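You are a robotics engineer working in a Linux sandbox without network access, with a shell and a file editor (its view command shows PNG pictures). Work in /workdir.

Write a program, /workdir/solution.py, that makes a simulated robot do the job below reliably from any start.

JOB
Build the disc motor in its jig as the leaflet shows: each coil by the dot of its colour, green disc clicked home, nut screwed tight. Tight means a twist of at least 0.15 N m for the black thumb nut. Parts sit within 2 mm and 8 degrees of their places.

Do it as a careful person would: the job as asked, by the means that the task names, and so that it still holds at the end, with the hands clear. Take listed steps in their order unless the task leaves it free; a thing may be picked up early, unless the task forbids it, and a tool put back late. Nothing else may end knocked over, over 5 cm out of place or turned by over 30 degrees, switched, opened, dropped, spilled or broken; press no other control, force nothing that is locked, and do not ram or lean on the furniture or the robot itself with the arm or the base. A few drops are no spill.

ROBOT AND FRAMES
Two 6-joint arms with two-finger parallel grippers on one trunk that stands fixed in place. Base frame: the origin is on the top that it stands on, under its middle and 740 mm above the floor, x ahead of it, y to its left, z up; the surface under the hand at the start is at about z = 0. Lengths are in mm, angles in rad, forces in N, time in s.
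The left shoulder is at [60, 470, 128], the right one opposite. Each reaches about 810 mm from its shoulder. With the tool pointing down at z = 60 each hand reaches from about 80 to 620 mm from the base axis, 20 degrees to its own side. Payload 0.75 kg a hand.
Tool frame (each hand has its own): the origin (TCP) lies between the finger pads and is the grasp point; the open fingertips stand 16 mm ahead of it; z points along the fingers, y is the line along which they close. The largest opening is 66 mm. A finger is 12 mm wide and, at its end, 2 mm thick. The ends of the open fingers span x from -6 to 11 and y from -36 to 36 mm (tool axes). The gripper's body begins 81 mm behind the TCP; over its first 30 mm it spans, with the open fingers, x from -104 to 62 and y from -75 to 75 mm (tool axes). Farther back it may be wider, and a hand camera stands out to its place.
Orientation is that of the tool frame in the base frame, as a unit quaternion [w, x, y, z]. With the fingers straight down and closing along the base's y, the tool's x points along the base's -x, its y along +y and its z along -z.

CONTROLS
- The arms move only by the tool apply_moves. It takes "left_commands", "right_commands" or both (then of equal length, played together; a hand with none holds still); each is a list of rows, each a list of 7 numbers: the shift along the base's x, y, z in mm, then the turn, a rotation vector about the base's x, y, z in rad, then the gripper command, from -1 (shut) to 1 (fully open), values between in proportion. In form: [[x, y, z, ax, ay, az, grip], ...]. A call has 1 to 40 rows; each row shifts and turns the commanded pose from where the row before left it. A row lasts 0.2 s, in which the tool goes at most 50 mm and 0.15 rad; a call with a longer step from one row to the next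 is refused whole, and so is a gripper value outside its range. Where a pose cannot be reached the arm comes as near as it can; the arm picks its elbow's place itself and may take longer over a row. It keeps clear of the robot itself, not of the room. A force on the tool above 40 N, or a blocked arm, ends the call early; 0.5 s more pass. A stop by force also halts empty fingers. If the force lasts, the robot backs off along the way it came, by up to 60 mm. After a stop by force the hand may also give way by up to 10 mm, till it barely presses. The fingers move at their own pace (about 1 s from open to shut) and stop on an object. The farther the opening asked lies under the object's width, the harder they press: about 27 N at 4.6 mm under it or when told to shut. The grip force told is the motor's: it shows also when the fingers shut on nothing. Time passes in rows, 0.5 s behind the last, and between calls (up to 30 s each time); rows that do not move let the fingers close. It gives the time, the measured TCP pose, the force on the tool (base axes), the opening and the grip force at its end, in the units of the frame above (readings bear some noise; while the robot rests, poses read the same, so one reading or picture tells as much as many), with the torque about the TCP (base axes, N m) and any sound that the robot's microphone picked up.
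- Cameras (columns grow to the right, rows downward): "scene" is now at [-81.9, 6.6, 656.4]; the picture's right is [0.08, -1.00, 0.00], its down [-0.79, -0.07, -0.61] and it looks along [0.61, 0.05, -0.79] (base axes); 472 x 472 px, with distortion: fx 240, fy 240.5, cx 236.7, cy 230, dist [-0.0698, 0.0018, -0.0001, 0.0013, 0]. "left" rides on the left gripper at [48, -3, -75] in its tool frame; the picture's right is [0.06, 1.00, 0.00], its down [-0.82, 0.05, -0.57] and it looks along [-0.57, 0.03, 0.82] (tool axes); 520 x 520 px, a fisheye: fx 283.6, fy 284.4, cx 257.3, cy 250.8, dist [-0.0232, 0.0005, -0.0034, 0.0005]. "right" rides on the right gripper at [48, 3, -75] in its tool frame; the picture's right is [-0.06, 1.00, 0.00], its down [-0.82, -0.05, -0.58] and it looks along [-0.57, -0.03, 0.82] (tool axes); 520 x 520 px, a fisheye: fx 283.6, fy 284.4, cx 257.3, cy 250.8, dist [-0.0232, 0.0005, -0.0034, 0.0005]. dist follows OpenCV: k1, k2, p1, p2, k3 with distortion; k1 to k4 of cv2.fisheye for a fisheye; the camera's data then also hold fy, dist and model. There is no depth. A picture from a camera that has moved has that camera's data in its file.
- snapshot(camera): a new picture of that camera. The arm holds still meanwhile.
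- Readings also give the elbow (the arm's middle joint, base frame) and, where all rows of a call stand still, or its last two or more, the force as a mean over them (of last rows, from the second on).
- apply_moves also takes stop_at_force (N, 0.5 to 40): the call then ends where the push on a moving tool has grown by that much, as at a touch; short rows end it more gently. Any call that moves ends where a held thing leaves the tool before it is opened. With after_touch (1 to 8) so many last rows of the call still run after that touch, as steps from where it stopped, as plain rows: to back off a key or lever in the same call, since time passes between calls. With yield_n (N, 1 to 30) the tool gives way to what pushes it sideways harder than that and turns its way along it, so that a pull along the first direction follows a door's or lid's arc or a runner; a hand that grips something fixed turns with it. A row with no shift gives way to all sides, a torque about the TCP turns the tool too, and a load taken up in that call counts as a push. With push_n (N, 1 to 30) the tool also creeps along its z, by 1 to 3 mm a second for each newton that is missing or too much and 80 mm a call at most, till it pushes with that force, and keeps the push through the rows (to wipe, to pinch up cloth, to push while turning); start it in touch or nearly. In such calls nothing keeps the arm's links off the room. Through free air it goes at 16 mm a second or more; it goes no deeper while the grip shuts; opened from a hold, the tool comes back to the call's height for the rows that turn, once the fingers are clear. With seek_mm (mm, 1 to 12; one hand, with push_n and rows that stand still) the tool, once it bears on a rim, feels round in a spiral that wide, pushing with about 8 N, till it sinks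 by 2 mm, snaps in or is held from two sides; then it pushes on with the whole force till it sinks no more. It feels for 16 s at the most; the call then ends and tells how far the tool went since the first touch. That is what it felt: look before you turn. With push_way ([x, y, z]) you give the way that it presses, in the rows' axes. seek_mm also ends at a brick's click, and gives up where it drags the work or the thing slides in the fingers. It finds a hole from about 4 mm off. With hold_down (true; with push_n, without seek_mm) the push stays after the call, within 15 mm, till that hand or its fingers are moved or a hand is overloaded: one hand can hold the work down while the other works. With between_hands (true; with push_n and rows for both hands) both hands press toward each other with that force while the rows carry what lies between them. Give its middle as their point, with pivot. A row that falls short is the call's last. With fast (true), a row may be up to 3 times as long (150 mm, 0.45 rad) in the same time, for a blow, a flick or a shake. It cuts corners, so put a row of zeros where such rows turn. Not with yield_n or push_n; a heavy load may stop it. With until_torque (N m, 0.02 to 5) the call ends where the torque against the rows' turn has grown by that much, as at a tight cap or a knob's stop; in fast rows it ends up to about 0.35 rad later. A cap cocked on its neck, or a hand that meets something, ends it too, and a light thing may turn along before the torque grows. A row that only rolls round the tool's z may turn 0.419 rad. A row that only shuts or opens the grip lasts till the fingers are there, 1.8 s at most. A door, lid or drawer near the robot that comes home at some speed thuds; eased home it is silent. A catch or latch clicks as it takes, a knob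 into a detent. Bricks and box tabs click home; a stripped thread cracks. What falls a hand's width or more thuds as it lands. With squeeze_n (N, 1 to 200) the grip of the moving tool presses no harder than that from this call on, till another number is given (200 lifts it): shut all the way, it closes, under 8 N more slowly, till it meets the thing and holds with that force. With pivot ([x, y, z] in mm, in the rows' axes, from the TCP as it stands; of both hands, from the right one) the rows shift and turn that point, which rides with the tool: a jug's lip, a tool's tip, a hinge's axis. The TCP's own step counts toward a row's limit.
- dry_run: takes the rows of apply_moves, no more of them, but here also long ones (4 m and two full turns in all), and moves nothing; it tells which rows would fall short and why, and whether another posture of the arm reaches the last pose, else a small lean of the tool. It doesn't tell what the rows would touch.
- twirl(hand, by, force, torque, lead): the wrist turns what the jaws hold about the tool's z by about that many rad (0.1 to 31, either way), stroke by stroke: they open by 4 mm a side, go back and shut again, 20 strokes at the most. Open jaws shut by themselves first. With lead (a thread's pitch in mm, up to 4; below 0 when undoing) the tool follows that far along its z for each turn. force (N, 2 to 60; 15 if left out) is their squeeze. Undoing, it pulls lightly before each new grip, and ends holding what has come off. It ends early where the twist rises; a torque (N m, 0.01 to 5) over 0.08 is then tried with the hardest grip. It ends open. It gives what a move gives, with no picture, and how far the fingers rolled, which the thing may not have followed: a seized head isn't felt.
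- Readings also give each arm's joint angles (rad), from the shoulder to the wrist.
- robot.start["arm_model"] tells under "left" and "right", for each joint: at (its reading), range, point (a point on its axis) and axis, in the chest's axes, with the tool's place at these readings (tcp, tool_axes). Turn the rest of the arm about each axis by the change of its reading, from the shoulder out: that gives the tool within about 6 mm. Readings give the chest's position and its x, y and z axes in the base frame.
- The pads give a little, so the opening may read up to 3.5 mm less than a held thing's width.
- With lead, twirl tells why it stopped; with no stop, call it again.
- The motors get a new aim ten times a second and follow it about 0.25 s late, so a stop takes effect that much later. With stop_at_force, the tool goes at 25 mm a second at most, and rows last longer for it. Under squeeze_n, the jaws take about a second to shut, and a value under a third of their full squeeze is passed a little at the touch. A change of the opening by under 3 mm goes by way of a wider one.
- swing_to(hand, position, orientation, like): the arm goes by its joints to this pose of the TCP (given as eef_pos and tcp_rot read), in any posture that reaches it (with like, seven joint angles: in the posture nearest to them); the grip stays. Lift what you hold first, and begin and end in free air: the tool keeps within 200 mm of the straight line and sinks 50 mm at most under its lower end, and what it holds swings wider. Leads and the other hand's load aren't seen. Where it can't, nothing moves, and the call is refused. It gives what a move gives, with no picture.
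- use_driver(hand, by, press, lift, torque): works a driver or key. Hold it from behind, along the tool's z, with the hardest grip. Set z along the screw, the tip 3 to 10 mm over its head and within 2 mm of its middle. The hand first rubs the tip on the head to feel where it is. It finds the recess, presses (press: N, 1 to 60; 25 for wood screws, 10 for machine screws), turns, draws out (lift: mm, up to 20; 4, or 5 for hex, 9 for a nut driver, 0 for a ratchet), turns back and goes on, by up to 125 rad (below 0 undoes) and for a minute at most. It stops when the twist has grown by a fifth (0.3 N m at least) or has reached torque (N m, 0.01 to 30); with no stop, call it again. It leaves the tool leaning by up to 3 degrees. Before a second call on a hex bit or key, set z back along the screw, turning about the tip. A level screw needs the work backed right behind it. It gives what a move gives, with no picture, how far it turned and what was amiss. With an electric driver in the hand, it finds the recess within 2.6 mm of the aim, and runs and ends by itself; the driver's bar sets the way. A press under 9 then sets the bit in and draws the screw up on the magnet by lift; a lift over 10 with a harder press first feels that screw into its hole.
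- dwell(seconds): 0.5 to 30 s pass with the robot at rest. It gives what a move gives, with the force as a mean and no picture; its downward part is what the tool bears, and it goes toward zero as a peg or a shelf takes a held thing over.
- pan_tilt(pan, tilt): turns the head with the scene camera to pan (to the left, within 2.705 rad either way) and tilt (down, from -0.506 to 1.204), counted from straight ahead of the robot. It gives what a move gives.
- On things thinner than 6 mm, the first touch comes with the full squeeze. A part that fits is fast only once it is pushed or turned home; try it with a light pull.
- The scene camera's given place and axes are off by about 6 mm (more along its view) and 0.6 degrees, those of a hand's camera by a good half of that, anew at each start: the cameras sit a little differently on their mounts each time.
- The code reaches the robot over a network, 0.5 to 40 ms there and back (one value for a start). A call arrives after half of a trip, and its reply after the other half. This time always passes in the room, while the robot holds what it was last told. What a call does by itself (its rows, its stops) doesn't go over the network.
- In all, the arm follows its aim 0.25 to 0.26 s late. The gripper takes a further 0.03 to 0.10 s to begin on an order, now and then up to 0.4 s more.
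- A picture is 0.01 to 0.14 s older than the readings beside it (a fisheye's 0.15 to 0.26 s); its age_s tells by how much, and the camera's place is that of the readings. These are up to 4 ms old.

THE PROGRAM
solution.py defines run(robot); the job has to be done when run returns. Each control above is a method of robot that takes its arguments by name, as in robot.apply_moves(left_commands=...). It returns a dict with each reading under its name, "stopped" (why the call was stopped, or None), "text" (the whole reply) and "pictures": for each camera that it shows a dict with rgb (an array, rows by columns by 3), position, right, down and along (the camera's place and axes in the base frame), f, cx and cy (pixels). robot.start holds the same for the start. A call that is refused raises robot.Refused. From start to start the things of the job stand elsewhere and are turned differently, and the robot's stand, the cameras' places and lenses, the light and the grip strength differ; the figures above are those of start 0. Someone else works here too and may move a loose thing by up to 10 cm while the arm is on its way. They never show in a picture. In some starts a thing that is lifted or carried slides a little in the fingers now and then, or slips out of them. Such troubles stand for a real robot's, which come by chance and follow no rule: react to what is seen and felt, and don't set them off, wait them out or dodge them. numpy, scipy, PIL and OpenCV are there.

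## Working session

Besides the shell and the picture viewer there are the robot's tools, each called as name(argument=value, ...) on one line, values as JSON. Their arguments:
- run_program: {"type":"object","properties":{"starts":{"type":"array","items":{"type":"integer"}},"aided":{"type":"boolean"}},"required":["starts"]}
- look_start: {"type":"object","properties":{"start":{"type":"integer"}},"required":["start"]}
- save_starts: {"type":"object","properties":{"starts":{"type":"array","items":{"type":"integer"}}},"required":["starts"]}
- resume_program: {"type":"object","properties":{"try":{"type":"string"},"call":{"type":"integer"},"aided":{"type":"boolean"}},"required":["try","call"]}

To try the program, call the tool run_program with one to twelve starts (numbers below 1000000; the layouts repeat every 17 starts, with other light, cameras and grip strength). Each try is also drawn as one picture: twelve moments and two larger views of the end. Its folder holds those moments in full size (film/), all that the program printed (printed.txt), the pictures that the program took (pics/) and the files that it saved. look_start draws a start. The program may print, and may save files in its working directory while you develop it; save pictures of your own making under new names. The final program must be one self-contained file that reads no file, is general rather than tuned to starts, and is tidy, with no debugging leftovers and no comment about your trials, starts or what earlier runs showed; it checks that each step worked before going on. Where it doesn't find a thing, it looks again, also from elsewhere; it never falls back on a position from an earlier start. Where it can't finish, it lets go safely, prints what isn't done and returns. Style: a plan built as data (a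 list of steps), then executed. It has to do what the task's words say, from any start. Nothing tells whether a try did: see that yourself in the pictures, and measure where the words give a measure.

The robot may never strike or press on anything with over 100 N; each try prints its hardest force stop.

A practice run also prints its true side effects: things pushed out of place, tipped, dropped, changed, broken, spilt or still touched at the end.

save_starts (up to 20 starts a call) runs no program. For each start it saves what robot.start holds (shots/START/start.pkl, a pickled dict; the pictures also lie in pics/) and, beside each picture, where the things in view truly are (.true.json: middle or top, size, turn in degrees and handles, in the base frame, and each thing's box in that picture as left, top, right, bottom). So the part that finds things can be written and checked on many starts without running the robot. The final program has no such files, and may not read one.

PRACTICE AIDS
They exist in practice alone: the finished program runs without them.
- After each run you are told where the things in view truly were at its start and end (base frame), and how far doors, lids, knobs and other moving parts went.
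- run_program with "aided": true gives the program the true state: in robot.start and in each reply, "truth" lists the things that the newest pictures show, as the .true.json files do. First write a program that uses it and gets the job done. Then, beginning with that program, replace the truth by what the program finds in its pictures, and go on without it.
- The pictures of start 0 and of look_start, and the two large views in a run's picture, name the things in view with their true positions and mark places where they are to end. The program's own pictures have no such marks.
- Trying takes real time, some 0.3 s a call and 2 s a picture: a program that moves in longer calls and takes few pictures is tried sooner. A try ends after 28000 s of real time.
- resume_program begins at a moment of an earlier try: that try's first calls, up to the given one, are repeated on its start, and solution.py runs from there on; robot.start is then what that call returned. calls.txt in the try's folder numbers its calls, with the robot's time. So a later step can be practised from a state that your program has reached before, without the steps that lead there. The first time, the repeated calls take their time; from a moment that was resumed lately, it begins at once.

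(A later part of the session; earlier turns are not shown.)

```bash
cd /workdir && cat src/30_arm.py src/40_find.py src/50_motion.py
```

```text
# ---------------------------------------------------------------- an arm's build

UPPER_ARM = np.array([59.55, 0.0, 300.0])
FOREARM = 300.0
FOREARM_RADIUS = 40.0
HAND = 199.75
JOINT_LOW = np.array([-2.9, -1.2, 0.62, -2.0, 0.3, -2.9])
JOINT_HIGH = np.array([2.9, 1.15, 2.75, 2.0, 2.1, 2.9])
DOWN = np.diag([-1.0, 1.0, -1.0])
FULL_OPENING = 66.0
TIP = 16.0
PAD_X = 2.7
FINGER_EDGES = (((-13.56, 2, -31.7), (-1.7, 0, 15.85), 24), ((-1.7, 0, 15.85), (7.25, 0, 15.8), 10),
                ((8.2, 2, 15.8), (16.8, 16.5, -23.7), 20))
GRIPPER_BODY = np.array([(x, y, z) for z in (-81, -125) for x in (-40, 10, 62) for y in (-75, -25, 25, 75)]
                        + [(x, y, z) for z in (-95, -165) for x in (-110, -75) for y in (-35, 0, 35)]
                        + [(x, y, -200) for x in (-35, 35) for y in (-35, 35)], float)


def chain(q):
    """Joint axes, points on them, and the tool's pose, seen from the shoulder."""
    axes, points = [], []
    pose = Pose()
    links = ((2, 0 * UP), (1, UPPER_ARM), (1, FOREARM * UP), (2, 0 * UP), (1, 0 * UP), (2, HAND * UP))
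    for angle, (axis, link) in zip(q, links):
        axes.append(pose.R[:, axis])
        points.append(pose.p)
        R = pose.R @ (rot_z if axis == 2 else rot_y)(angle)
        pose = Pose(pose.p + R @ link, R)
    return np.array(axes), np.array(points), pose


def forward(q):
    return chain(q)[2]


def jacobian(q, point=(0, 0, 0)):
    """How a point that rides on the tool shifts and turns with the joints."""
    axes, points, tool = chain(q)
    return np.c_[np.cross(axes, tool.outer(point) - points), axes].T


def inverse(tool):
    """Joint angles for a tool pose; a pose out of reach leaves the elbow just beyond its range."""
    wrist = tool.p - HAND * tool.axis
    upper, crook = norm(UPPER_ARM), np.arctan2(UPPER_ARM[0], UPPER_ARM[2])
    bend = np.arccos(np.clip((wrist @ wrist - upper ** 2 - FOREARM ** 2) / (2 * upper * FOREARM), -1, 1))
    bend = max(bend, JOINT_LOW[2] - crook - 1e-6)
    lean = np.arctan2(norm(wrist[:2]), wrist[2]) - np.arctan2(FOREARM * np.sin(bend), upper + FOREARM * np.cos(bend))
    rest = (rot_z(heading(wrist)) @ rot_y(lean + bend)).T @ tool.R
    return np.array([heading(wrist), lean - crook, bend + crook, np.arctan2(rest[1, 2], rest[0, 2]),
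                     np.arccos(np.clip(rest[2, 2], -1, 1)), np.arctan2(rest[2, 1], -rest[2, 0])])


def in_range(q):
    return bool(np.all((q > JOINT_LOW) & (q < JOINT_HIGH)))


def weight_torques(q):
    """What the arm's own weight asks of each joint, in N m."""
    axes, points, tool = chain(q)
    masses = ((1, 0.8, 0.7 * points[2]), (2, 0.75, 0.4 * points[2] + 0.6 * points[3]),
              (5, 0.8, tool.outer([-10, 0, -110])))
    return sum((np.arange(6) <= last) * (axes * np.cross(centre - points, -0.00981 * mass * UP)).sum(1)
               for last, mass, centre in masses)


def finger_section(z):
    """A finger's span along the tool's x, and its thickness, at this place along the tool's z."""
    back = TIP - z
    return -1.9 - min(0.25 * back, 19), 7.3 + min(0.24 * back, 19), 2.2 + min(0.36 * back, 24)


def finger_points(opening, levels):
    """Points on both fingers' skin, as an array by finger."""
    one = np.array([(x, opening / 2 + y, z) for z in levels for low, high, thick in [finger_section(z)]
                    for x in (low, (low + high) / 2, high) for y in (0, thick)])
    return np.array([one, one * [1, -1, 1]])


def finger_outline(opening):
    shift = np.array([0, opening / 2, 0])
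    return Outline(np.vstack([line((a + shift) * [1, side, 1], (b + shift) * [1, side, 1], count)
                              for side in (1, -1) for a, b, count in FINGER_EDGES]))


class Calibration:
    """Where the tool truly is for given joint readings, learnt from sightings of the stator.

    The unknowns: the shoulder's place, each joint's zero, its give under the arm's weight, and the
    tool's seat on the wrist.
    """
    SPREAD = np.array([12, 12, 1.5, 0.04, 0.004, 0.004, 0.04, 0.04, 0.04, 1e-4, 0.001, 0.002, 0.015, 0.015, 0.03,
                       0.8, 0.8, 0.8, 0.008, 0.008, 0.008])
    SCATTER = np.diag([0.5, 0.5, 0.7, 0.002, 0.002, 0.002]) ** 2

    def __init__(self, shoulder):
        self.shoulder = shoulder
        self.values = np.zeros(len(self.SPREAD))
        self.sightings = []

    def tool(self, q, values=None):
        v = self.values if values is None else values
        return self.shoulder.shifted(v[:3]) @ forward(q + v[3:9] + v[9:15] * weight_torques(q)) @ Pose().nudged(v[15:])

    def joints(self, tool, exact=True):
        v = self.values
        q = inverse(self.shoulder.shifted(v[:3]).inverse() @ tool @ Pose().nudged(v[15:]).inverse()) - v[3:9]
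        return q - v[9:15] * weight_torques(q) if exact else q

    def learn(self, q, tool, covariance):
        expected = self.tool(q)
        slopes = np.array([self.tool(q, self.values + 0.01 * step).minus(expected) / 0.01
                           for step in np.diag(self.SPREAD)]).T
        misfit = tool.minus(expected) + slopes @ (self.values / self.SPREAD)
        self.sightings.append((slopes, misfit, np.linalg.inv(covariance + self.SCATTER)))
        trust = np.ones(len(self.sightings))
        for _ in range(3):
            rows = [(s, m, t * w) for t, (s, m, w) in zip(trust, self.sightings)]
            scaled = np.linalg.solve(np.eye(len(self.SPREAD)) + sum(s.T @ w @ s for s, _, w in rows),
                                     sum(s.T @ w @ m for s, m, w in rows))
            trust = [1 / (1 + (m - s @ scaled) @ w @ (m - s @ scaled) / 25) for s, m, w in self.sightings]
        self.values = scaled * self.SPREAD
# ---------------------------------------------------------------- finding the stator and the fingers

def stator_template(step, yaw):
    """The stator in its jig as seen from above."""
    span = np.arange(-84, 84.1, step)
    points = ground_grid(span, span, 0) @ rot_z(yaw)
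    square, radius = np.abs(points).max(-1), norm(points)
    rgb = np.empty(points.shape)
    rgb[:] = (95, 100, 110)
    rgb[square < JIG_HALF] = (235, 235, 230)
    rgb[square < 67] = (175, 170, 165)
    rgb[(radius > 28) & (radius < 50)] = (105, 95, 85)
    paints = {"red": (215, 55, 55), "yellow": (240, 205, 60), "blue": (60, 100, 205)}
    for colour, angle in POSTS:
        rgb[norm(points - on_ring(DOT_RING, angle, 0)) < 5.2] = paints[colour]
    return rgb


def match_stator(view, centre, reach, step, yaws):
    """The stator's rough pose in the view's frame."""
    def features(rgb):
        return cv2.GaussianBlur(opponent(rgb) * np.float32([1, 1.5, 1.5]), (0, 0), 0.8)

    span = step * np.arange(-round(reach / step), round(reach / step) + 1)
    wide = np.arange(span[0] - 84, span[-1] + 84.1, step)
    points = ground_grid(centre[0] + wide, centre[1] + wide, PLATE_TOP)
    image = features(np.where(view.shows(points)[..., None], view.colours(points), 140))
    found = []
    for yaw in yaws:
        scores = cv2.matchTemplate(image, features(stator_template(step, yaw)), cv2.TM_CCOEFF_NORMED)
        i, j = np.unravel_index(scores.argmax(), scores.shape)
        found.append((Pose((centre[0] + span[i], centre[1] + span[j], 0), rot_z(yaw)), scores[i, j]))
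    return max(found, key=lambda match: match[1])[0]


def find_stator(view):
    """The stator's pose in the frame of a hand camera's view, which may be off by centimetres and degrees."""
    plate = Pose(PLATE_TOP * UP)
    rough = match_stator(view, (0, 0), 60, 1.5, np.arange(-14, 14.1, 2) * DEG) @ plate
    sight, tilts = unit(rough.p - view.pose.p), (-0.05, 0, 0.05)
    guesses = [rough.nudged(np.r_[farther * sight, roll, pitch, 0]) @ plate.inverse()
               for farther in (-8, 0, 8) for roll in tilts for pitch in tilts]
    fits = [fit_outline(STATOR, guess, view, stiffness(3 * [10] + 3 * [0.06]), (7, 5, 4, 3, 2, 1.2))
            for guess in guesses]
    return max(fits, key=lambda fit: fit.evidence).pose


def find_mount(view, mount):
    """A hand camera's true pose in the tool frame, from where it sees the open fingers."""
    view = copy(view)
    view.pose, view.open = mount, np.ones_like(view.open)
    outline, image = finger_outline(FULL_OPENING), opponent(view.smooth)
    shifts = np.stack(np.meshgrid(*3 * [np.arange(-11, 11, 0.9)]), -1).reshape(-1, 1, 3)
    pixels, normals = view.across(outline.edges[::2, :3] + shifts, outline.edges[::2, 3:])
    contrast = norm(sample(image, pixels + 1.8 * normals) - sample(image, pixels - 1.8 * normals))
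    guess = Pose(shifts[np.minimum(contrast, 0.4).mean(1).argmax(), 0])
    return fit_outline(outline, guess, view, stiffness(3 * [5] + 3 * [0.003])).pose.inverse() @ mount


def mask_gripper(view, mount, opening):
    """Marks the part of a hand camera's picture that the gripper fills."""
    for finger in finger_points(opening, np.linspace(TIP, -74, 19)):
        pixels = view.lens(mount.inner(finger)).reshape(-1, 6, 2)
        for near, far in zip(pixels, pixels[1:]):
            hull = cv2.convexHull(np.round(np.vstack([near, far])).astype(np.int32))
            cv2.fillConvexPoly(view.open, hull, 0)
            cv2.polylines(view.open, [hull], True, 0, 4)
    view.open[int(view.centre[1] + 0.65 * view.focal[1]):] = 0


# ---------------------------------------------------------------- finding parts

def shift_grid(first, second, reach, step):
    span = np.arange(-reach, reach + step / 2, step)
    return (span[:, None, None] * first + span[:, None] * second).reshape(-1, 3)


def fit_part(kind, guess, view, prior, reaches, blockers):
    if not kind.keyed:
        prior[3:, 3:] += 1e6 * np.outer(guess.axis, guess.axis)
    return fit_outline(kind.outline, guess, view, prior, reaches, blockers)


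def fit_lying(kind, guess, view, blockers):
    """Fits a part that rests about so; unless it lies flat, its lean is free."""
    flat = norm(guess.axis[:2]) < 3 * DEG and kind.small
    prior = stiffness([5, 5, 1, 0.01, 0.01, 0.12] if flat else [5, 5, 1.5, 0.06, 0.06, 0.12])
    return fit_part(kind, guess, view, prior, (3, 2, 2, 1.2, 1.2), blockers)
# ---------------------------------------------------------------- moving an arm

SIDES = {"left": 1, "right": -1}
SHOULDER = np.array([60.0, 470.0, 128.0])
TRUNK = np.array([(0, 0, 55, 155), (-70, 0, 45, 700)], float)
MOUNTS = {"left": Pose((48, -3, -74.7), turn(np.array([-28.09, -26.44, 83.63]) * DEG)),
          "right": Pose((48, 3, -74.7), turn(np.array([-26.89, -28.52, 90.22]) * DEG))}
FINGERTIPS = Pose((PAD_X, 0, TIP))
STROKE_END = 2.5


class Arm:
    """One arm with its hand camera.

    Friction makes each joint trail its aim by about PLAY, so the aim is kept that far ahead in
    the way the joint is going.  A joint that is set moving stops within about SLIP of its goal.
    """
    PLAY = np.array([5, 13, 8.5, 2.3, 2.3, 5]) / 1000
    SLIP = np.array([1.5, 3, 4, 0, 0, 0]) / 1000
    STIFFNESS = np.array([100, 230, 250, 70, 100, 30]) * 1000.0
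    SAG = np.array([0, 1.5, 3.3, 0, 0, 0]) / 1000

    def __init__(self, robot, side, base):
        self.robot, self.side, self.sign = robot, side, SIDES[side]
        self.shoulder = SHOULDER * [1, self.sign, 1]
        self.calibration = Calibration(base @ Pose(self.shoulder))
        self.mount = MOUNTS[side]
        self.heard_snap = False
        self.read(robot.start)
        self.aim, self.grip = self.q, FULL_OPENING

    def read(self, reply):
        """Takes in a reply; the joint angles and the tool's pose refine each other."""
        q = np.delete(reply[self.side + "_joint angles"], 2) * [-self.sign, 1, 1, -self.sign, 1, -self.sign]
        told = Pose(reply[self.side + "_eef_pos"] - self.shoulder,
                    Rotation.from_quat(np.roll(reply[self.side + "_tcp_rot"], -1)).as_matrix())
        weights = np.array(3 * [0.006] + 3 * [0.6])
        slopes = jacobian(q) * weights[:, None]
        self.q = q + np.linalg.solve(slopes.T @ slopes + np.eye(6), slopes.T @ (weights * told.minus(forward(q))))
        self.opening = reply[self.side + "_opening"]
        self.heard_snap |= "snap" in str(reply.get("heard"))
        self.reply = reply

    @property
    def tool(self):
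        return self.calibration.tool(self.q)

    @property
    def root(self):
        return self.calibration.shoulder.p

    @property
    def force(self):
        return np.array(self.reply[self.side + "_wrist_force"])

    @property
    def bears(self):
        return self.force[2] > 8

    @property
    def twist(self):
        """The torque against a forward roll of the wrist (N m)."""
        return -forward(self.q).axis @ self.reply[self.side + "_moment"]

    def joints(self, tool):
        """The joint angles for a tool pose, cut to their ranges."""
        return np.clip(self.calibration.joints(tool), JOINT_LOW, JOINT_HIGH)

    def clears_trunk(self, q):
        if abs(q[0]) < 1:
            return True
        _, points, tool = chain(q)
        return (column_distance(self.shoulder + np.linspace(points[2], points[3], 8), TRUNK).min() > FOREARM_RADIUS
                and column_distance(self.shoulder + tool.outer(GRIPPER_BODY), TRUNK).min() > 0)

    def picture(self):
        view = View(self.robot.snapshot(camera=self.side)["pictures"][self.side])
        view.pose = self.tool @ self.mount
        mask_gripper(view, self.mount, self.opening)
        return view

    def order(self, control, **arguments):
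        try:
            self.read(control(**arguments))
        except self.robot.Refused as refusal:
            raise Setback(f"the robot refused a move ({refusal})") from refusal

    def send(self, aims, **options):
        """Plays one row for each of these joint aims; tells whether they all ran."""
        poses = [forward(aim - self.SAG * weight_torques(aim)) for aim in [self.aim, *aims]]
        rows = [[*map(float, b.minus(a)), 2 * self.grip / FULL_OPENING - 1] for a, b in zip(poses, poses[1:])]
        for first in range(0, len(rows), 40):
            self.order(self.robot.apply_moves, **{self.side + "_commands": rows[first:first + 40]}, **options)
            if self.reply["stopped"] or "out of reach" in self.reply["text"] or "push_n" in options:
                self.aim = self.q
                return False
        self.aim = aims[-1]
        return True

    def rest(self, rows=2):
        self.send(rows * [self.aim])

    def set_grip(self, opening, **options):
        self.grip = float(np.clip(opening, 0, FULL_OPENING))
        self.send(2 * [self.aim], **options)

    def is_snagged(self):
        """Whether something hangs on the fingers: it then moves in the picture when only they should."""
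        before = self.picture()
        self.set_grip(20)
        after = self.picture()
        self.set_grip(FULL_OPENING)
        was, now = (cv2.blur(opponent(view.rgb)[..., 1:], (7, 7)) for view in (before, after))
        change = now - np.clip(now, cv2.erode(was, np.ones((11, 11))), cv2.dilate(was, np.ones((11, 11))))
        beyond = ndimage.binary_erosion(before.open * after.open, iterations=25)
        return np.sum(norm(change[beyond]) > 0.15) > 300

    def follow(self, waypoints, pace=30, rest=0, free=True):
        """Leads the joints through the waypoints, at up to `pace` mm a row.

        In free air, where the arm comes to rest also tells where its aim truly lies.
        """
        aims, q, lead, run = [], self.q, self.aim - self.q, np.zeros(6)
        for goal in waypoints:
            step = goal - q
            rows = norm((jacobian(q + step / 2) @ step).reshape(2, 3)) / [pace, 0.1]
            way = np.sign(step) * (np.abs(step) > 0.12 * self.PLAY)
            lead = np.where(way, way * np.maximum(way * lead, self.PLAY), lead)
            run = np.where(run * lead > 0, run, 0) + step
            aims += list(np.linspace(q, goal, int(rows.max()) + 2)[1:] + lead)
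            q = goal
        if not self.send(self.within_row_limits(aims) + rest * aims[-1:]):
            raise Setback(f"the {self.side} arm was stopped on its way")
        if free:
            lag = self.aim - self.q
            lag += 0.6 * (np.abs(run) > 0.025) * (np.sign(run) * self.PLAY - lag)
            self.aim = self.q + np.clip(lag, -self.PLAY - 0.008, self.PLAY + 0.008)

    def within_row_limits(self, aims):
        done, pending = [self.aim], aims[::-1]
        while pending:
            step = forward(pending[-1]).minus(forward(done[-1]))
            if norm(step[:3]) < 49 and norm(step[3:]) < 0.148:
                done.append(pending.pop())
            else:
                pending.append((done[-1] + pending[-1]) / 2)
        return done[1:]

    def straight(self, tool, **options):
        """Moves the tool along a straight line."""
        start = self.tool
        step = tool.minus(start)
        shares = np.linspace(0, 1, int(norm(step[:3]) / 15) + 2)[1:]
        self.follow([self.joints(start.nudged(share * step)) for share in shares], **options)

    def rise(self, height):
        self.straight(self.tool.raised(height), pace=10, rest=2)

    def slopes(self, hold):
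        """How `hold`, a frame on the tool, moves with the joints."""
        return np.kron(np.eye(2), self.tool.R @ forward(self.q).R.T) @ jacobian(self.q, hold.p)

    def correction(self, hold, goal, tolerance):
        """The joint step that best brings `hold` to the goal.

        The large joints stay where friction holds them unless moving them gains more than their slip costs.
        """
        error = goal.minus(self.tool @ hold) / tolerance
        slopes = self.slopes(hold) / np.c_[tolerance]
        choices = []
        for large in np.ndindex(2, 2, 2):
            used = slopes * [*large, 1, 1, 1]
            step = np.linalg.lstsq(used, error, rcond=None)[0]
            choices.append((np.sum((error - used @ step) ** 2) + np.sum((used * self.SLIP) ** 2), step))
        return min(choices, key=lambda choice: choice[0])[1]

    def settle(self, hold, goal, tolerance, rounds=8):
        """Corrects in free air till `hold` is near enough to the goal; each round asks a little less."""
        for count in range(rounds):
            if self.bears or np.all(np.abs(goal.minus(self.tool @ hold)) < tolerance * (1 + 0.15 * count)):
                return
            self.follow([self.q + 0.8 * self.correction(hold, goal, tolerance)], pace=8)

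    def sink(self, hold, depth):
        """Lowers `hold` from the shoulder, so that it pushes straight down on whatever it meets."""
        step = np.linalg.lstsq(self.slopes(hold)[:3] * [0, 1, 0, 1, 1, 0], -depth * UP, rcond=None)[0]
        self.follow([self.q + step], pace=3, free=False)

    def press(self, hold, force):
        """Bears down with about this force (N) on what `hold` rests on; no force leaves the arm slack."""
        aim = self.q - force * self.slopes(hold)[2] / self.STIFFNESS
        self.send(self.within_row_limits(list(np.linspace(self.aim, aim, 4)[1:])))

    def seek(self, reach):
        """Feels round in a spiral, bearing down, till what is held sinks in.

        Only a stop sets the aim to where the arm is, so a spiral that runs out is followed by one at a light touch.
        """
        self.send(2 * [self.aim], push_n=6, seek_mm=reach, push_way=[0, 0, -1])
        if not self.reply["stopped"]:
            deeper = self.tool.shifted(-8 * unit(self.force + 6 * UP))
            self.send(list(np.linspace(self.q, self.joints(deeper), 5)[1:]), stop_at_force=0.5)

    def roll(self, angle, pace, **options):
        """Turns the wrist alone, at up to `pace` rad a row; tells whether it went all the way."""
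        steps = np.linspace(0, angle, int(abs(angle) / pace) + 2)[1:]
        return self.send([self.aim + np.r_[np.zeros(5), step] for step in steps], **options)

    def wind(self, torque):
        """One stroke of the wrist, which goes in small steps up to this twist where it meets resistance.

        Returns the greatest twist that was withstood.
        """
        twist = 0.0
        while self.q[5] < STROKE_END - 0.3 and not self.roll(STROKE_END - self.q[5], 0.14, until_torque=0.1):
            for _ in range(8):
                self.roll(0.05, 0.05)
                self.rest(3)
                self.note('wind', self.q[5], self.twist, self.tool.outer(TIP * UP))
                twist = max(twist, self.twist)
                if twist > torque or self.q[5] > JOINT_HIGH[5] - 0.1:
                    return twist
            if twist > 0.85 * torque:
                break
        return twist
```

```bash
cd /workdir && cat src/60_room.py src/65_search.py src/70_plan.py
```

```text
# ---------------------------------------------------------------- what stands where

LEAFLET_FOOT = 166.0
LEAFLET_NORMAL = unit((-2.1, 0, 1))
PRESENT = 0.3
CREDIBLE = 0.41
LIKELY = 0.45
SURE = 0.63


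def leaning(direction, lean):
    """Tool axes: the camera looks toward `direction`, and the fingers point that way by `lean`."""
    return rot_z(direction) @ rot_y(-lean) @ DOWN


@lru_cache(maxsize=64)
def gripper_skin(opening):
    levels = TIP - np.array([0, 4, 9, 15, 22, 30, 40, 52, 66, 82])
    return np.vstack([finger_points(opening, levels).reshape(-1, 3), GRIPPER_BODY])


@dataclass(eq=False)
class Part:
    """A part as it was last seen; the merit tells how well it matched the picture."""
    kind: Kind
    pose: Pose
    merit: float = 0.0
    examined: bool = False
    mounted: bool = False

    @property
    def middle(self):
        return self.pose.outer(self.kind.middle)

    @property
    def trusted(self):
        """Whether it needs no closer look; the nut's two faces differ too little from afar."""
        return self.examined or self.merit > SURE and self.pose.tilt < 20 * DEG and self.kind is not NUT

    @property
    def blocker(self):
        return self.pose, self.kind.outline.cylinders

    def columns(self):
        """Upright cylinders (x, y, radius, top) that enclose it."""
        slant = norm(self.pose.axis[:2])
        for radius, bottom, top in self.kind.outline.cylinders:
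            x, y, z = self.pose.outer((bottom + top) / 2 * UP)
            half = (top - bottom) / 2
            yield x, y, np.hypot(radius, slant * half), z + radius * slant + half * abs(self.pose.axis[2])


class Clutter:
    """Whatever bulky lies on the table beside the board, taken to be a steep heap of some height."""
    CELL = 5.0
    CORNER = np.array([-450.0, -700.0])
    SLOPE = 2.0
    TOP = 150.0

    def __init__(self, scene):
        points = ground_grid(*(np.arange(low, -low, self.CELL) for low in self.CORNER), 0)
        tint = cv2.blur(opponent(scene.colours(points))[..., 1:], (3, 3))
        beside = np.abs(points[..., 1]) > BOARD_HALF[1] + 20
        table = np.median(tint[~beside & (points[..., 0] < -BOARD_HALF[0])], 0)
        covered = beside & scene.shows(points) & (norm(tint - table) > 0.2)
        self.covered = ndimage.binary_opening(covered, np.ones((9, 9)))
        self.aside = self.CELL * (ndimage.distance_transform_edt(~self.covered)
                                  - ndimage.distance_transform_edt(self.covered))

    def distance(self, points):
        aside = ndimage.map_coordinates(self.aside, (points[:, :2] - self.CORNER).T / self.CELL, order=1, mode="nearest")
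        return np.maximum((points[:, 2] + self.SLOPE * aside) / np.hypot(1, self.SLOPE), points[:, 2] - self.TOP)


class Obstacles:
    """The fixed things, the clutter and the given parts."""

    def __init__(self, clutter, parts):
        columns = [(0, 0, radius, top + 1) for radius, _, top in SHAFT]
        columns += [(*on_ring(POST_RING, angle, 5), POST_TOP) for _, angle in POSTS]
        self.columns = np.array(columns + [column for part in parts for column in part.columns()])
        self.clutter = clutter

    def distance(self, points):
        z = points[:, 2]
        return np.min([column_distance(points, self.columns), z, self.clutter.distance(points),
                       gap(outside_box(points, BOARD_HALF), z - BOARD_TOP),
                       gap(outside_box(points, JIG_HALF), z - PLATE_TOP),
                       (points - (LEAFLET_FOOT, 0, 0)) @ LEAFLET_NORMAL], 0)
# ---------------------------------------------------------------- searching a picture for parts

def resting_ways(kind, spot, perches):
    """Lists of ways a part may lie near this spot, the likelier first; each way is its axes and its lowest level."""
    around = spot + circle(kind.radius + 8, 0, 16)[:, :3]
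    floor = floor_height(around)
    levels = {*floor, *perches}
    rolls = [rot_z(roll) for roll in evenly(12 if kind.keyed else 1) / 2]
    flips = (0, np.pi) if kind.small and not kind.reversible else (0,)

    def ways(directions, tilts, every=1, heights=levels):
        return [(rot_z(direction) @ rot_y(tilt * DEG + flip) @ roll, level) for flip in flips
                for direction in directions for tilt in tilts for roll in rolls[::every] for level in heights]

    flat = ways([0], [0])
    upright = len(flat) // (2 if kind.keyed else 1)
    yield flat[:upright]
    others = flat[upright:] + ways(evenly(10 * kind.small) / 2, [90], 3)
    if np.ptp(floor):
        downhill = heading((floor.mean() - floor) @ around)
        others += ways([downhill - wrap(downhill, np.pi / 2)], (28, 40, 52, 64) if kind.small else (8, 13), 1,
                       [floor.min()])
    yield others
    if max(levels) > BOARD_TOP:
        yield ways(evenly(12), (20, 45, 68) if kind.small else (10, 22), 3)


class Search:
    """Finds parts in one view: by their paint where to look, and by their outline what lies there and how."""
    RANGE = 320.0
    CELL = 2.5

    def __init__(self, view, obstacles, blockers=()):
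        self.view, self.obstacles, self.blockers = view, obstacles, [(Pose(), SHAFT), *blockers]
        self.ground = ground_grid(np.arange(-330, 180, self.CELL), np.arange(-420, 420, self.CELL), 0)
        self.ground[..., 2] = floor_height(self.ground) + 8
        self.pixels = view.project(self.ground)
        self.wanted = view.shows(self.ground)
        self.colours = opponent(view.smooth, 3)
        board = self.wanted & (floor_height(self.ground) == BOARD_TOP)
        if board.any():
            self.colours -= np.median(sample(self.colours, self.pixels[board]), 0)
        self.wanted &= norm(self.ground - view.pose.p) < min(self.RANGE, 1.9 * (view.pose.p[2] - BOARD_TOP))
        self.wanted[self.wanted] = obstacles.clutter.distance(self.ground[self.wanted]) > 0

    def leave_out_fittings(self):
        self.wanted &= (outside_box(self.ground, JIG_HALF) > 4) & (outside_box(self.ground - LABEL, LABEL_HALF) > 6)

    def leave_out(self, part):
        ground, eye = part.pose.inner(self.ground[self.wanted]), part.pose.inner(self.view.pose.p)
        self.wanted[self.wanted] = covered_share(1.2 * ground - 0.2 * eye, eye, part.kind.outline.cylinders, 5) == 0
        self.blockers.append(part.blocker)

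    def spots(self, kind):
        """Wanted places that show more of the kind's paint than their surroundings do."""
        paint = sample(kind.paint.match(self.colours) * self.view.open, self.pixels)
        near, wide = (cv2.GaussianBlur(paint, (0, 0), size * kind.radius / self.CELL) for size in (0.55, 1.5))
        density = near - 0.8 * wide
        while (density * self.wanted).max() > (0.05 if kind.keyed else 0.13):
            spot = self.ground.reshape(-1, 3)[(density * self.wanted).argmax()]
            density[norm(self.ground - spot) < 1.5 * kind.radius] = 0
            yield spot

    def paint_overlap(self, kind, pose):
        """How well the paint that is seen covers the paint that a part in this pose would show, from 0 to 1."""
        eye = pose.inner(self.view.pose.p)
        sight = unit(kind.middle - eye)
        aside = unit(np.cross(sight, (0.1, 0.2, 1)))
        window = shift_grid(aside, np.cross(sight, aside), kind.radius + 8, kind.radius / 11)
        behind = 2 * (kind.middle + window[norm(window) < kind.radius + 8]) - eye
        share = covered_share(behind, eye, kind.outline.cylinders, 0)
        hits = behind + np.where(share > 0, share, 0.5)[:, None] * (eye - behind)
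        shown = unhidden(self.view, pose.outer(hits), self.blockers)
        expected = shown & (share > 0) & kind.paint.covers(*hits.T)
        seen = shown * kind.paint.match(sample(self.colours, self.view.project(pose.outer(hits))))
        return (seen * expected).sum() / (np.maximum(seen, expected).sum() + 1)

    def fit(self, kind, guess):
        fit = fit_lying(kind, guess, self.view, self.blockers)
        return fit, (edge_agreement(kind.outline, fit.pose, self.view, self.blockers) + fit.support) / 2

    def confirm(self, kind, pose, reach=7):
        """The part that lies within a few millimetres of this pose, with the merit of its edges alone."""
        _, guess = best_shift(kind.outline, pose, self.view, shift_grid(*np.eye(3)[:2], reach, 0.7), self.blockers)
        fit, edges = self.fit(kind, guess)
        return Part(kind, fit.pose, edges)

    def judge(self, kind, guess):
        fit, edges = self.fit(kind, guess)
        paint = min(1, 0.45 + 0.85 * self.paint_overlap(kind, fit.pose))
        in_sight = min(1, 0.15 + np.mean(self.view.shows(fit.pose.outer(kind.skin))),
                       0.4 + fit.count / len(kind.outline.seen_from(fit.pose.inner(self.view.pose.p))))
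        unusual = fit.pose.tilt > 110 * DEG if kind.keyed else abs(fit.pose.axis[2]) < 0.3
        return Part(kind, self.grounded(kind, fit.pose), edges * paint * in_sight ** 2 * (0.87 if unusual else 1))

    def grounded(self, kind, pose):
        """The pose, slid along the line of sight onto the floor if it nearly rests on it."""
        foot = min(pose.outer(kind.skin), key=lambda point: point[2])
        height, sight = foot[2] - floor_height(foot), pose.p - self.view.pose.p
        return pose.shifted(-height * sight / sight[2]) if abs(height) < 5 else pose

    def dot_evidence(self, kind, pose, dot):
        """From -1 to 1, how clearly a painted dot stands out from the face beside it; 0 if it is out of sight."""
        points = pose.outer(dot + np.outer((0, -5, 5), (1, 0, 0)))
        if pose.inner(self.view.pose.p)[2] < dot[2] or not unhidden(self.view, points, self.blockers).all():
            return 0.0
        on, *beside = kind.paint.strength(sample(self.colours, self.view.project(points)))
        return np.clip(6 * (on - np.mean(beside)) - 1, -1, 1)

    def face_evidence(self, kind, pose):
        """How much speaks for a part lying this way round; a view of its rim alone says nothing."""
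        fit, _ = self.fit(kind, self.confirm(kind, pose).pose)
        facing = abs(pose.axis @ unit(pose.outer(kind.middle) - self.view.pose.p))
        dots = sum(self.dot_evidence(kind, fit.pose, dot) for dot in kind.dots)
        return facing * (fit.evidence + 30 * self.paint_overlap(kind, fit.pose) + 10 * facing * dots)

    def in_fingers(self, kind, tool, hold):
        """Fits a held part; it is taken to have slid or swung only if that explains the picture clearly better."""
        def fit(guess, spread):
            prior = stiffness(spread, tool.R)
            return fit_part(kind, guess, self.view, prior, (5, 4, 3, 2, 1.5, 1.5), self.blockers)

        def swung_by(angle, twist=0):
            swing = tool.R @ (0, angle, twist) * DEG
            if not kind.keyed:
                swing -= swing @ centred.axis * centred.axis
            return centred.nudged(np.r_[0, 0, 0, swing]) @ middle.inverse()

        def worth(fit):
            return fit.evidence + 40 * min(self.paint_overlap(kind, fit.pose), 0.3)

        middle = Pose(np.mean(kind.grip_levels) * UP)
        centred = tool @ Pose((hold @ middle).p * [1, 0, 1], hold.R)
        guesses = [best_shift(kind.outline, swung_by(angle, twist), self.view,
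                              shift_grid(tool.R[:, 0], tool.axis, reach, 0.7), self.blockers)[1]
                   for angle in range(-48, 49, 8) for twist, reach in ((0, 5), (0, 15), (-10, 15), (10, 15))]
        steady = fit(swung_by(0), [3, 1, 1.5, 0.005, 0.01, 0.04])
        swung = max((fit(guess, [3, 1, 2, 0.05, 0.1, 0.08]) for guess in guesses), key=worth)
        return swung if worth(swung) > worth(steady) + 8 else steady

    def identify(self, kind, spot):
        """The likeliest part of this kind in the line of sight to the spot."""
        def in_line(height):
            return eye + (spot - eye) * (height - eye[2]) / (spot - eye)[2]

        eye, found = self.view.pose.p, []
        shifts = shift_grid(*np.eye(3)[:2], 6 + 0.4 * kind.radius, norm(spot - eye) / 180)
        perches = [round(top) for x, y, radius, top in self.obstacles.columns
                   if radius > 14 and norm(in_line(top + 5)[:2] - (x, y)) < radius + 5]
        for ways in resting_ways(kind, spot, perches):
            guesses = []
            for axes, level in ways:
                middle = in_line(level - ((kind.skin - kind.middle) @ axes[2]).min())
                pose = Pose(middle - axes @ kind.middle, axes)
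                guesses.append(best_shift(kind.outline, pose, self.view, shifts, self.blockers))
            guesses.sort(key=lambda guess: -guess[0])
            guesses = sorted(guesses[:15], key=lambda guess: -guess[0] - 0.5 * self.paint_overlap(kind, guess[1]))
            found += [self.judge(kind, pose) for _, pose in guesses[:4]]
            if max(part.merit for part in found) > SURE:
                break
        return max(found, key=lambda part: part.merit)

    def parts(self, kinds):
        """The likely parts of these kinds."""
        for kind in kinds:
            for spot in self.spots(kind):
                part = self.identify(kind, spot)
                if part.merit > (SURE if kind.small else LIKELY):
                    self.leave_out(part)
                if part.merit > LIKELY:
                    yield part


def way_round(kind, pose, searches, margin=0):
    """Which of the pose's lookalikes the part's marks speak for; the pose itself is ahead by the margin."""
    poses = [pose @ lookalike for lookalike in kind.lookalikes]
    evidence = [sum(search.face_evidence(kind, pose) for search in searches) for pose in poses]
    evidence[0] += margin
    return poses[np.argmax(evidence)]


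def second_opinion(part, searches, kinds):
    """What lies about where the part was seen, as it suits all of these views best."""
    guesses = [part] + [search.identify(kind, spot) for kind in kinds if kind.small == part.kind.small
                        for search in searches for spot in search.spots(kind)
                        if norm(np.cross(unit(spot - search.view.pose.p), part.middle - spot)) < kind.radius + 10]
    opinions = []
    for guess in guesses:
        seen = [search.judge(guess.kind, search.confirm(guess.kind, guess.pose).pose) for search in searches]
        merits = [one.merit for one in seen]
        opinions.append(Part(guess.kind, seen[np.argmax(merits)].pose, np.mean(merits), examined=True))
    best = max(opinions, key=lambda opinion: opinion.merit)
    best.pose = way_round(best.kind, best.pose, searches)
    return best
# ---------------------------------------------------------------- choosing grasps

PEGS = np.array([(x, y) for x in (-70, 0, 70) for y in (120, 180, 245)] + [(-72, -165), (72, -165)], float)
LEANS = np.array([0, 12, 24, 34, -12, -24, -34]) * DEG
TURNING_LEANS = np.array([54, 48, 42, -42]) * DEG
REGRASP_COST = 5.0
TIP_HALF = 4.6
FINGER_GAPS = (7, 4.5, 2.5)
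SCANT_GRIPS = [(x, 0, z) for x in (0, -4, 4) for z in (0, -5)]
WANTED_ROOM = np.minimum(2.5 + 0.15 * (TIP - gripper_skin(0)[:, 2]), 14)


@dataclass
class Goal:
    """Where a part is to be let go: its pose, the turns about the upright that are as good, and the way in."""
    pose: Pose
    spins: np.ndarray
    approach: float
    final: bool = False
    square: bool = False


@dataclass
class Move:
    """One carry: the arm, the part's pose in the tool frame, the fingers' opening before, and the target."""
    cost: float
    arm: Arm = None
    hold: Pose = None
    opening: float = 0.0
    target: Pose = None
    final: bool = False
    makeshift: bool = False


def cheapest(moves):
    return min(moves, key=lambda move: move.cost, default=Move(np.inf))


def grasp(kind, pose, axes, ground):
    """The tool's pose with these axes, its fingers as deep round the part as the ground allows."""
    low, high = kind.grip_levels
    middle = pose.outer((low + high) / 2 * UP)
    across, along = ground.axis @ axes[:, 0], -ground.axis @ axes[:, 2]
    depth = min((ground.inner(middle)[2] - TIP_HALF * abs(across)) / along, (high - low) / 2 + 0.5)
    return Pose(middle + depth * axes[:, 2], axes) @ Pose((0 if kind is NUT else -PAD_X, 0, -TIP))


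class Planner:
    """Finds the cheapest next carry on a part's way to its goal; grasps like those that failed cost more."""

    def __init__(self, arms, obstacles, kind, failed_grasps):
        self.arms, self.obstacles, self.kind, self.failed_grasps = arms, obstacles, kind, failed_grasps

    def strain(self, arm, tool, rise):
        """The cost of the arm's postures at this pose and that far above it."""
        cost = 0.0
        for pose in (tool.raised(rise), tool):
            q = arm.calibration.joints(pose, exact=False)
            margin = np.minimum(q - JOINT_LOW, JOINT_HIGH - q)
            if margin.min() < 0.03 or not arm.clears_trunk(q):
                return np.inf
            cost += np.sum(np.maximum(1 - margin / [0.2, 0.2, 0.6, 0.5, 0.3, 0.5], 0) ** 2 * [1, 1, 3, 1, 1, 1])
        return cost + 0.05 * q[5] ** 2 + 0.2 * q[3] ** 2

    def crowding(self, tool, opening):
        """The cost of the gripper's nearness to other things; the ground under the fingertips is no such thing."""
        points = tool.outer(gripper_skin(opening))
        points[:, 2] += 1.5
        room = self.obstacles.distance(points)
        wanted = np.minimum(WANTED_ROOM, points[:, 2] - points[:, 2].min() + 1.0)
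        return 15 * np.maximum(1 - room / wanted, 0).max() ** 2 if room.min() > 0 else np.inf

    def grasps(self, pose, anyhow):
        """Tool poses that take the part as it lies, each with a key that tells how it is then held."""
        kind = self.kind
        directions = evenly(4 if kind.keyed and not anyhow else 24)
        if pose.tilt < 25 * DEG:
            ground = pose @ Pose(kind.grip_levels[0] * UP)
            for direction in directions:
                for lean in np.r_[LEANS, TURNING_LEANS[1:3]]:
                    yield (direction * kind.keyed, lean), grasp(kind, pose, pose.R @ leaning(direction, lean), ground)
            return
        ground = Pose(kind.lowest(pose) * UP)
        if pose.tilt > 155 * DEG:
            directions += heading(pose.R[:, 0])
        else:
            directions = heading(pose.axis) + evenly(4 if anyhow and abs(pose.axis[2]) < 0.3 else 2)
        for direction in directions:
            for lean in np.r_[LEANS, TURNING_LEANS]:
                key = direction * (kind.keyed or pose.tilt <= 155 * DEG), lean
                yield key, grasp(kind, pose, leaning(direction, lean), ground)

    def picks(self, pose, anyhow=False):
        """For each way of holding the part, the cheapest way to take it so; `anyhow` allows any grip that holds."""
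        best = {}
        for (key, full), offset in product(self.grasps(pose, anyhow), SCANT_GRIPS if anyhow else [np.zeros(3)]):
            tool = full @ Pose(offset)
            hold = tool.inverse() @ pose
            width = self.kind.width_in(hold)
            crowding, opening = min((self.crowding(tool, width + 2 * gap) + 0.1 * (7 - gap) ** 2, width + 2 * gap)
                                    for gap in FINGER_GAPS)
            likeness = sum(np.exp(-norm(tool.minus(other) / np.repeat([25, 0.6], 3)) ** 2)
                           for other in self.failed_grasps)
            for arm in self.arms if crowding < np.inf else ():
                cost = crowding + 6 * likeness + 0.6 * self.strain(arm, tool, 35) + 2 * key[1] ** 2 + norm(offset) / 2
                if cost < best.get((arm, key), Move(np.inf)).cost:
                    best[arm, key] = Move(cost, arm, hold, opening)
        return sorted(best.values(), key=lambda move: move.cost)

    def carries(self, picks, goal, sequel=lambda target: 0.0, limit=np.inf):
        """The cheapest carry to the goal; `sequel` tells what it costs to go on from a target."""
        best = Move(limit)
        for pick in picks:
            slant = np.pi - pick.hold.tilt
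            askew = abs(wrap(heading(pick.hold.R[1]), np.pi / 2)) * self.kind.keyed
            shaky = self.kind.keyed and slant > 28 * DEG
            if goal.final and (slant > (3 if goal.square else 44) * DEG or askew > 12 * DEG):
                continue
            for spin in goal.spins:
                target = Pose(goal.pose.p, rot_z(spin) @ goal.pose.R)
                tool = target @ pick.hold.inverse()
                cost = pick.cost + goal.final * (3 * slant ** 2 + (REGRASP_COST + 1) * shaky)
                for more in (lambda: self.strain(pick.arm, tool, goal.approach),
                             lambda: self.crowding(tool, self.kind.width_in(pick.hold) + 5), lambda: sequel(target)):
                    cost += more() if cost < best.cost else 0
                if cost < best.cost:
                    best = Move(cost, pick.arm, pick.hold, pick.opening, target, goal.final)
        return best if best.arm else Move(np.inf)

    def free_spots(self, near, count=3):
        """Level places with room for the part, well within both arms' reach and away from the trunk."""
        spots = ground_grid(np.arange(-220, 121, 10), np.arange(-250, 251, 10), 0).reshape(-1, 3)
        spots[:, 2] = floor_height(spots)
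        columns = self.obstacles.columns
        room = np.min([(norm(spots[:, None, :2] - columns[:, :2]) - columns[:, 2]).min(1),
                       norm(spots[:, None, :2] - PEGS).min(1) - 8, outside_box(spots, JIG_HALF),
                       np.abs(outside_box(spots, BOARD_HALF))], 0) - self.kind.radius
        cost = np.where(room > 8, (np.maximum(30 - room, 0) / 12) ** 2, np.inf) + norm(spots - near) / 250
        cost += sum((np.maximum(norm((spots - arm.root)[:, :2]) - 470, 0) / 70) ** 2 for arm in self.arms)
        from_trunk = spots - self.arms[0].calibration.shoulder.outer(-self.arms[0].shoulder)
        cost += np.where(from_trunk[:, 0] > 150, (np.maximum(240 - norm(from_trunk), 0) / 60) ** 2, np.inf)
        while count and cost.min() < np.inf:
            spot = spots[cost.argmin()]
            cost[norm(spots - spot) < 60] = np.inf
            count -= 1
            yield spot

    def put_aside(self, held, near):
        return cheapest(self.carries([held], Goal(Pose(spot), evenly(24), 25)) for spot in self.free_spots(near))

    def by_way_of_upright(self, picks, spot, goal, limit):
        known = {}

        def sequel(target):
            key = round(heading(target.R[:, 0]) / DEG) % 180 * self.kind.keyed
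            if key not in known:
                known[key] = REGRASP_COST + self.carries(self.picks(target), goal).cost
            return known[key]

        return self.carries(picks, Goal(Pose(spot), evenly(24), 25), sequel, limit)

    def by_way_of_flank(self, pick, spot, limit):
        def sequel(target):
            return 2 * REGRASP_COST + self.carries(self.picks(target), Goal(Pose(spot), evenly(8), 25)).cost

        axes = rot_y(np.pi / 2) @ rot_z(np.pi / 2 - heading(pick.hold.R[1]))
        return self.carries([pick], Goal(Pose(spot + self.kind.radius * UP, axes), evenly(12), 25), sequel, limit)

    def into_the_open(self, pose):
        """A carry that only brings the part, as it lies, to where it has room and falls as it may."""
        picks, lift = self.picks(pose, anyhow=True), pose.p[2] - self.kind.lowest(pose)
        move = cheapest(self.carries(picks, Goal(Pose(spot + lift * UP, pose.R), evenly(12), 25))
                        for spot in self.free_spots(pose.p))
        move.makeshift = True
        return move

    def next_move(self, pose, goal, held=None):
        """Straight to the goal if that is easy enough; else to a place where the part can be taken anew."""
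        picks = [held] if held else self.picks(pose)
        best = self.carries(picks, goal)
        for spot in self.free_spots(pose.p):
            if best.cost > REGRASP_COST + 1:
                best = cheapest([best, self.by_way_of_upright(picks, spot, goal, best.cost)])
        for spot in self.free_spots(pose.p, 2):
            for pick in picks:
                if best.cost > 3 * REGRASP_COST:
                    best = cheapest([best, self.by_way_of_flank(pick, spot, best.cost)])
        return best if best.arm or held else self.into_the_open(pose)
```

```bash
cd /workdir && cat src/80_bench.py
```

```text
# ---------------------------------------------------------------- looking round

STATOR_VIEWS = ((0, 200), (-35, 165), (35, 165), (15, 180), (-20, 150), (50, 190), (-50, 190))
NEAR_STATIONS = [np.array([x, y, BOARD_TOP]) for y in (-190, -40, 110, 255) for x in (-110, 90)]
FAR_STATIONS = [np.array([x, y, BOARD_TOP]) for y in (-280, -120, 30, 180, 320) for x in (-220, -10, 140)]


class Bench:
    """The two arms, and what is known of the things before them."""

    def __init__(self, robot):
        self.robot = robot
        self.parts = []
        self.arms = []
        self.clutter = None
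        self.lost_at = {kind: [PLATE_TOP * UP] for kind in KINDS}

    def set_up(self):
        scene = View(self.robot.start["pictures"]["scene"])
        board = match_stator(scene, (350, 0), 200, 3, np.arange(-12, 12.1, 3) * DEG)
        scene.pose = board.inverse() @ scene.pose
        self.clutter = Clutter(scene)
        arms = [Arm(self.robot, side, board.inverse()) for side in SIDES]
        self.arms = [arm for arm in arms if not arm.is_snagged()]
        for arm in list(self.arms):
            if not self.calibrate(arm):
                self.park(arm)
                self.arms.remove(arm)
        if not self.arms:
            raise Setback("neither hand is fit for the work")
        for station in NEAR_STATIONS:
            self.look_over(station, 220)
        for kind in KINDS:
            if len(self.candidates(kind)) < self.still_loose(kind):
                with suppress(Setback):
                    self.find(kind)

    def others(self, without):
        return [part for part in self.parts
                if part is not without and part.merit > CREDIBLE and (part.mounted or self.still_loose(part.kind))]

    def obstacles(self, without=None):
        return Obstacles(self.clutter, self.others(without))

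    def blockers(self, without):
        return [part.blocker for part in self.others(without)]

    def calibrate(self, arm):
        """Learns where the hand and its camera truly are, from three good sightings; tells whether it got them."""
        for count, (swing, distance) in enumerate(STATOR_VIEWS):
            view = self.look_at(arm, PLATE_TOP * UP, distance, swing * DEG)
            if not count:
                arm.mount = find_mount(view, arm.mount)
                view = arm.picture()
            self.sight_stator(arm, view, find_stator(view), SURE)
            if len(arm.calibration.sightings) == 3:
                return True
        return False

    def sight_stator(self, arm, view, guess, least, blockers=()):
        """Fits the stator to the view and, if the fit is good enough, learns from it where the hand is."""
        fit = fit_outline(STATOR, guess, view, stiffness(3 * [4] + 3 * [0.03]), (5, 4, 3, 2, 1.2, 1.2), blockers)
        if fit.count < 80 or fit.support < least:
            return
        tool = fit.pose.inverse() @ arm.tool
        lever = np.eye(6)
        lever[:3, 3:] = np.cross(np.eye(3), tool.p).T
        covariance = 4 * np.linalg.inv(fit.information + stiffness(3 * [10] + 3 * [0.1]))
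        arm.calibration.learn(arm.q, tool, lever @ covariance @ lever.T)
        view.pose = tool @ arm.mount

    def park(self, arm):
        place = Pose(arm.root + (240, -40 * arm.sign, 130), DOWN)
        if norm(arm.tool.p - place.p) > 40:
            self.travel(arm, place)

    def make_way(self, arm):
        for other in self.arms:
            if other is not arm:
                self.park(other)

    def travel(self, arm, tool, load=np.zeros((0, 3)), without=None, **options):
        """Up, across and down, no higher than the things in between ask."""
        def is_clear(q):
            return obstacles.distance(arm.calibration.tool(q).outer(skin)).min() > 10 and arm.clears_trunk(q)

        if norm(arm.calibration.tool(arm.joints(tool)).p - tool.p) > 15:
            raise Setback(f"the {arm.side} arm does not reach there")
        start, obstacles = arm.tool, self.obstacles(without)
        skin = np.vstack([gripper_skin(max(arm.opening, arm.grip)), load])
        for height in min(start.p[2], tool.p[2]) + np.arange(0, 200, 12):
            ends = [arm.joints(end.raised(max(height - end.p[2], 0))) for end in (start, tool)]
            if all(map(is_clear, np.linspace(*ends, int(norm(ends[1] - ends[0]) / 0.03) + 2))):
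                break
        rise = [start.raised(z - start.p[2]) for z in np.arange(start.p[2] + 20, height - 5, 20)]
        fall = [tool.raised(z - tool.p[2]) for z in np.arange(tool.p[2], height - 5, 20)[::-1]]
        arm.follow([*map(arm.joints, rise), *ends, *map(arm.joints, fall)], **options)

    def viewpoint(self, arm, target, distance, swing, pitch=35 * DEG):
        """A tool pose from which the camera sees the target, as nearly as may be from this side."""
        obstacles, skin = self.obstacles(), gripper_skin(FULL_OPENING)
        changes = sorted(np.ndindex(13, 6, 4), key=lambda c: abs(c[0] - 6) + 1.1 * c[1] + 2.5 * c[2])
        for aside, lower, farther in changes:
            direction = heading(target - arm.root) + swing + (aside - 6) * 15 * DEG
            axes = leaning(direction, pitch + (6 * lower - 30) * DEG)
            eye = target - distance * (1 + 0.25 * farther) * (axes @ (-0.5, 0, 0.866))
            tool = Pose(eye - axes @ arm.mount.p, axes)
            if norm(target[:2]) > 30 and covered_share(target[None], eye, SHAFT, 12):
                continue
            q = arm.joints(tool)
            if in_range(q) and arm.clears_trunk(q) and obstacles.distance(tool.outer(skin)).min() > 16:
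                return tool
        return None

    def look_at(self, arm, target, distance, swing=0.0):
        tool = self.viewpoint(arm, target, distance, swing)
        if tool is None:
            raise Setback(f"the {arm.side} hand cannot get a view")
        self.make_way(arm)
        arm.grip = FULL_OPENING
        self.travel(arm, tool, rest=2)
        return arm.picture()

    def view_of(self, target, distance, swing):
        """A look at a place with the nearer arm that can, if any can."""
        for arm in sorted(self.arms, key=lambda arm: norm(arm.root - target)):
            with suppress(Setback):
                return self.look_at(arm, target, distance, swing)
        return None

    def search(self, view, thorough):
        """A search for parts not yet known for sure; a thorough one also covers the jig and the large parts."""
        search = Search(view, self.obstacles())
        if not thorough:
            search.leave_out_fittings()
        for part in self.parts:
            if part.merit > SURE and (part.kind.small or not thorough):
                search.leave_out(part)
        return search

    def look_over(self, target, distance, swing=0.0, sought=None):
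        """Takes note of the parts in view, or searches thoroughly for one kind."""
        if view := self.view_of(target, distance, swing):
            for part in self.search(view, bool(sought)).parts([sought] if sought else self.loose_kinds):
                self.take_note(part, LIKELY)

    def take_note(self, part, least):
        """Keeps a find unless a better one has its place; it counts for less at a place that has misled before."""
        misled = sum(norm((place - part.middle)[:2]) < 12 for place in self.lost_at[part.kind][1:])
        rivals = [other for other in self.parts if other.kind.small == part.kind.small
                  and norm(other.middle - part.middle) < (8 if other.mounted else 1.3 * part.kind.radius)]
        if part.merit > max([min(least + 0.02 * misled, SURE), *(other.merit for other in rivals)]):
            self.parts = [other for other in self.parts if other not in rivals] + [part]
            self.note('seen', part.kind.name, part.middle, part.pose.tilt / DEG, part.merit, part.examined)

    @property
    def loose_kinds(self):
        return [kind for kind in KINDS if self.still_loose(kind)]

    def still_loose(self, kind):
        return sum(step.kind is kind for step in PLAN) - sum(part.kind is kind and part.mounted for part in self.parts)

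    def candidates(self, kind):
        loose = [part for part in self.parts if part.kind is kind and not part.mounted]
        return sorted(loose, key=lambda part: -part.merit)[:self.still_loose(kind)]

    def lose(self, part, place):
        self.parts = [other for other in self.parts if other is not part]
        self.lost_at[part.kind].append(np.array([*place[:2], floor_height(place) + 8]))

    def examine(self, part):
        """Looks closely, from two sides, at a part that is doubtful or lies awkwardly, and finds it anew."""
        self.lose(part, part.middle)
        views = [self.view_of(part.middle, 120 + part.kind.radius, swing * DEG) for swing in (-35, 35)]
        if searches := [self.search(view, thorough=True) for view in views if view]:
            self.take_note(second_opinion(part, searches, self.loose_kinds), PRESENT)

    def find(self, kind):
        """The loose parts of this kind; while one is missing, looks where it went astray and then everywhere."""
        last = self.lost_at[kind][-1]
        looks = [(last, 190, 0), (last, 190, 45 * DEG)]
        for stations, swing in ((NEAR_STATIONS, -20 * DEG), (FAR_STATIONS, 20 * DEG)):
            looks += [(station, 210, swing) for station in sorted(stations, key=lambda station: norm(station - last))]
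        for _ in range(len(looks) + 8):
            parts = self.candidates(kind)
            if doubtful := [part for part in parts if not part.trusted]:
                self.examine(doubtful[0])
            elif sum(part.merit > CREDIBLE for part in parts) < self.still_loose(kind) and looks:
                self.look_over(*looks.pop(0), kind)
        if not self.candidates(kind):
            raise Setback(f"no loose {kind.name} is to be seen")
        return self.candidates(kind)
```

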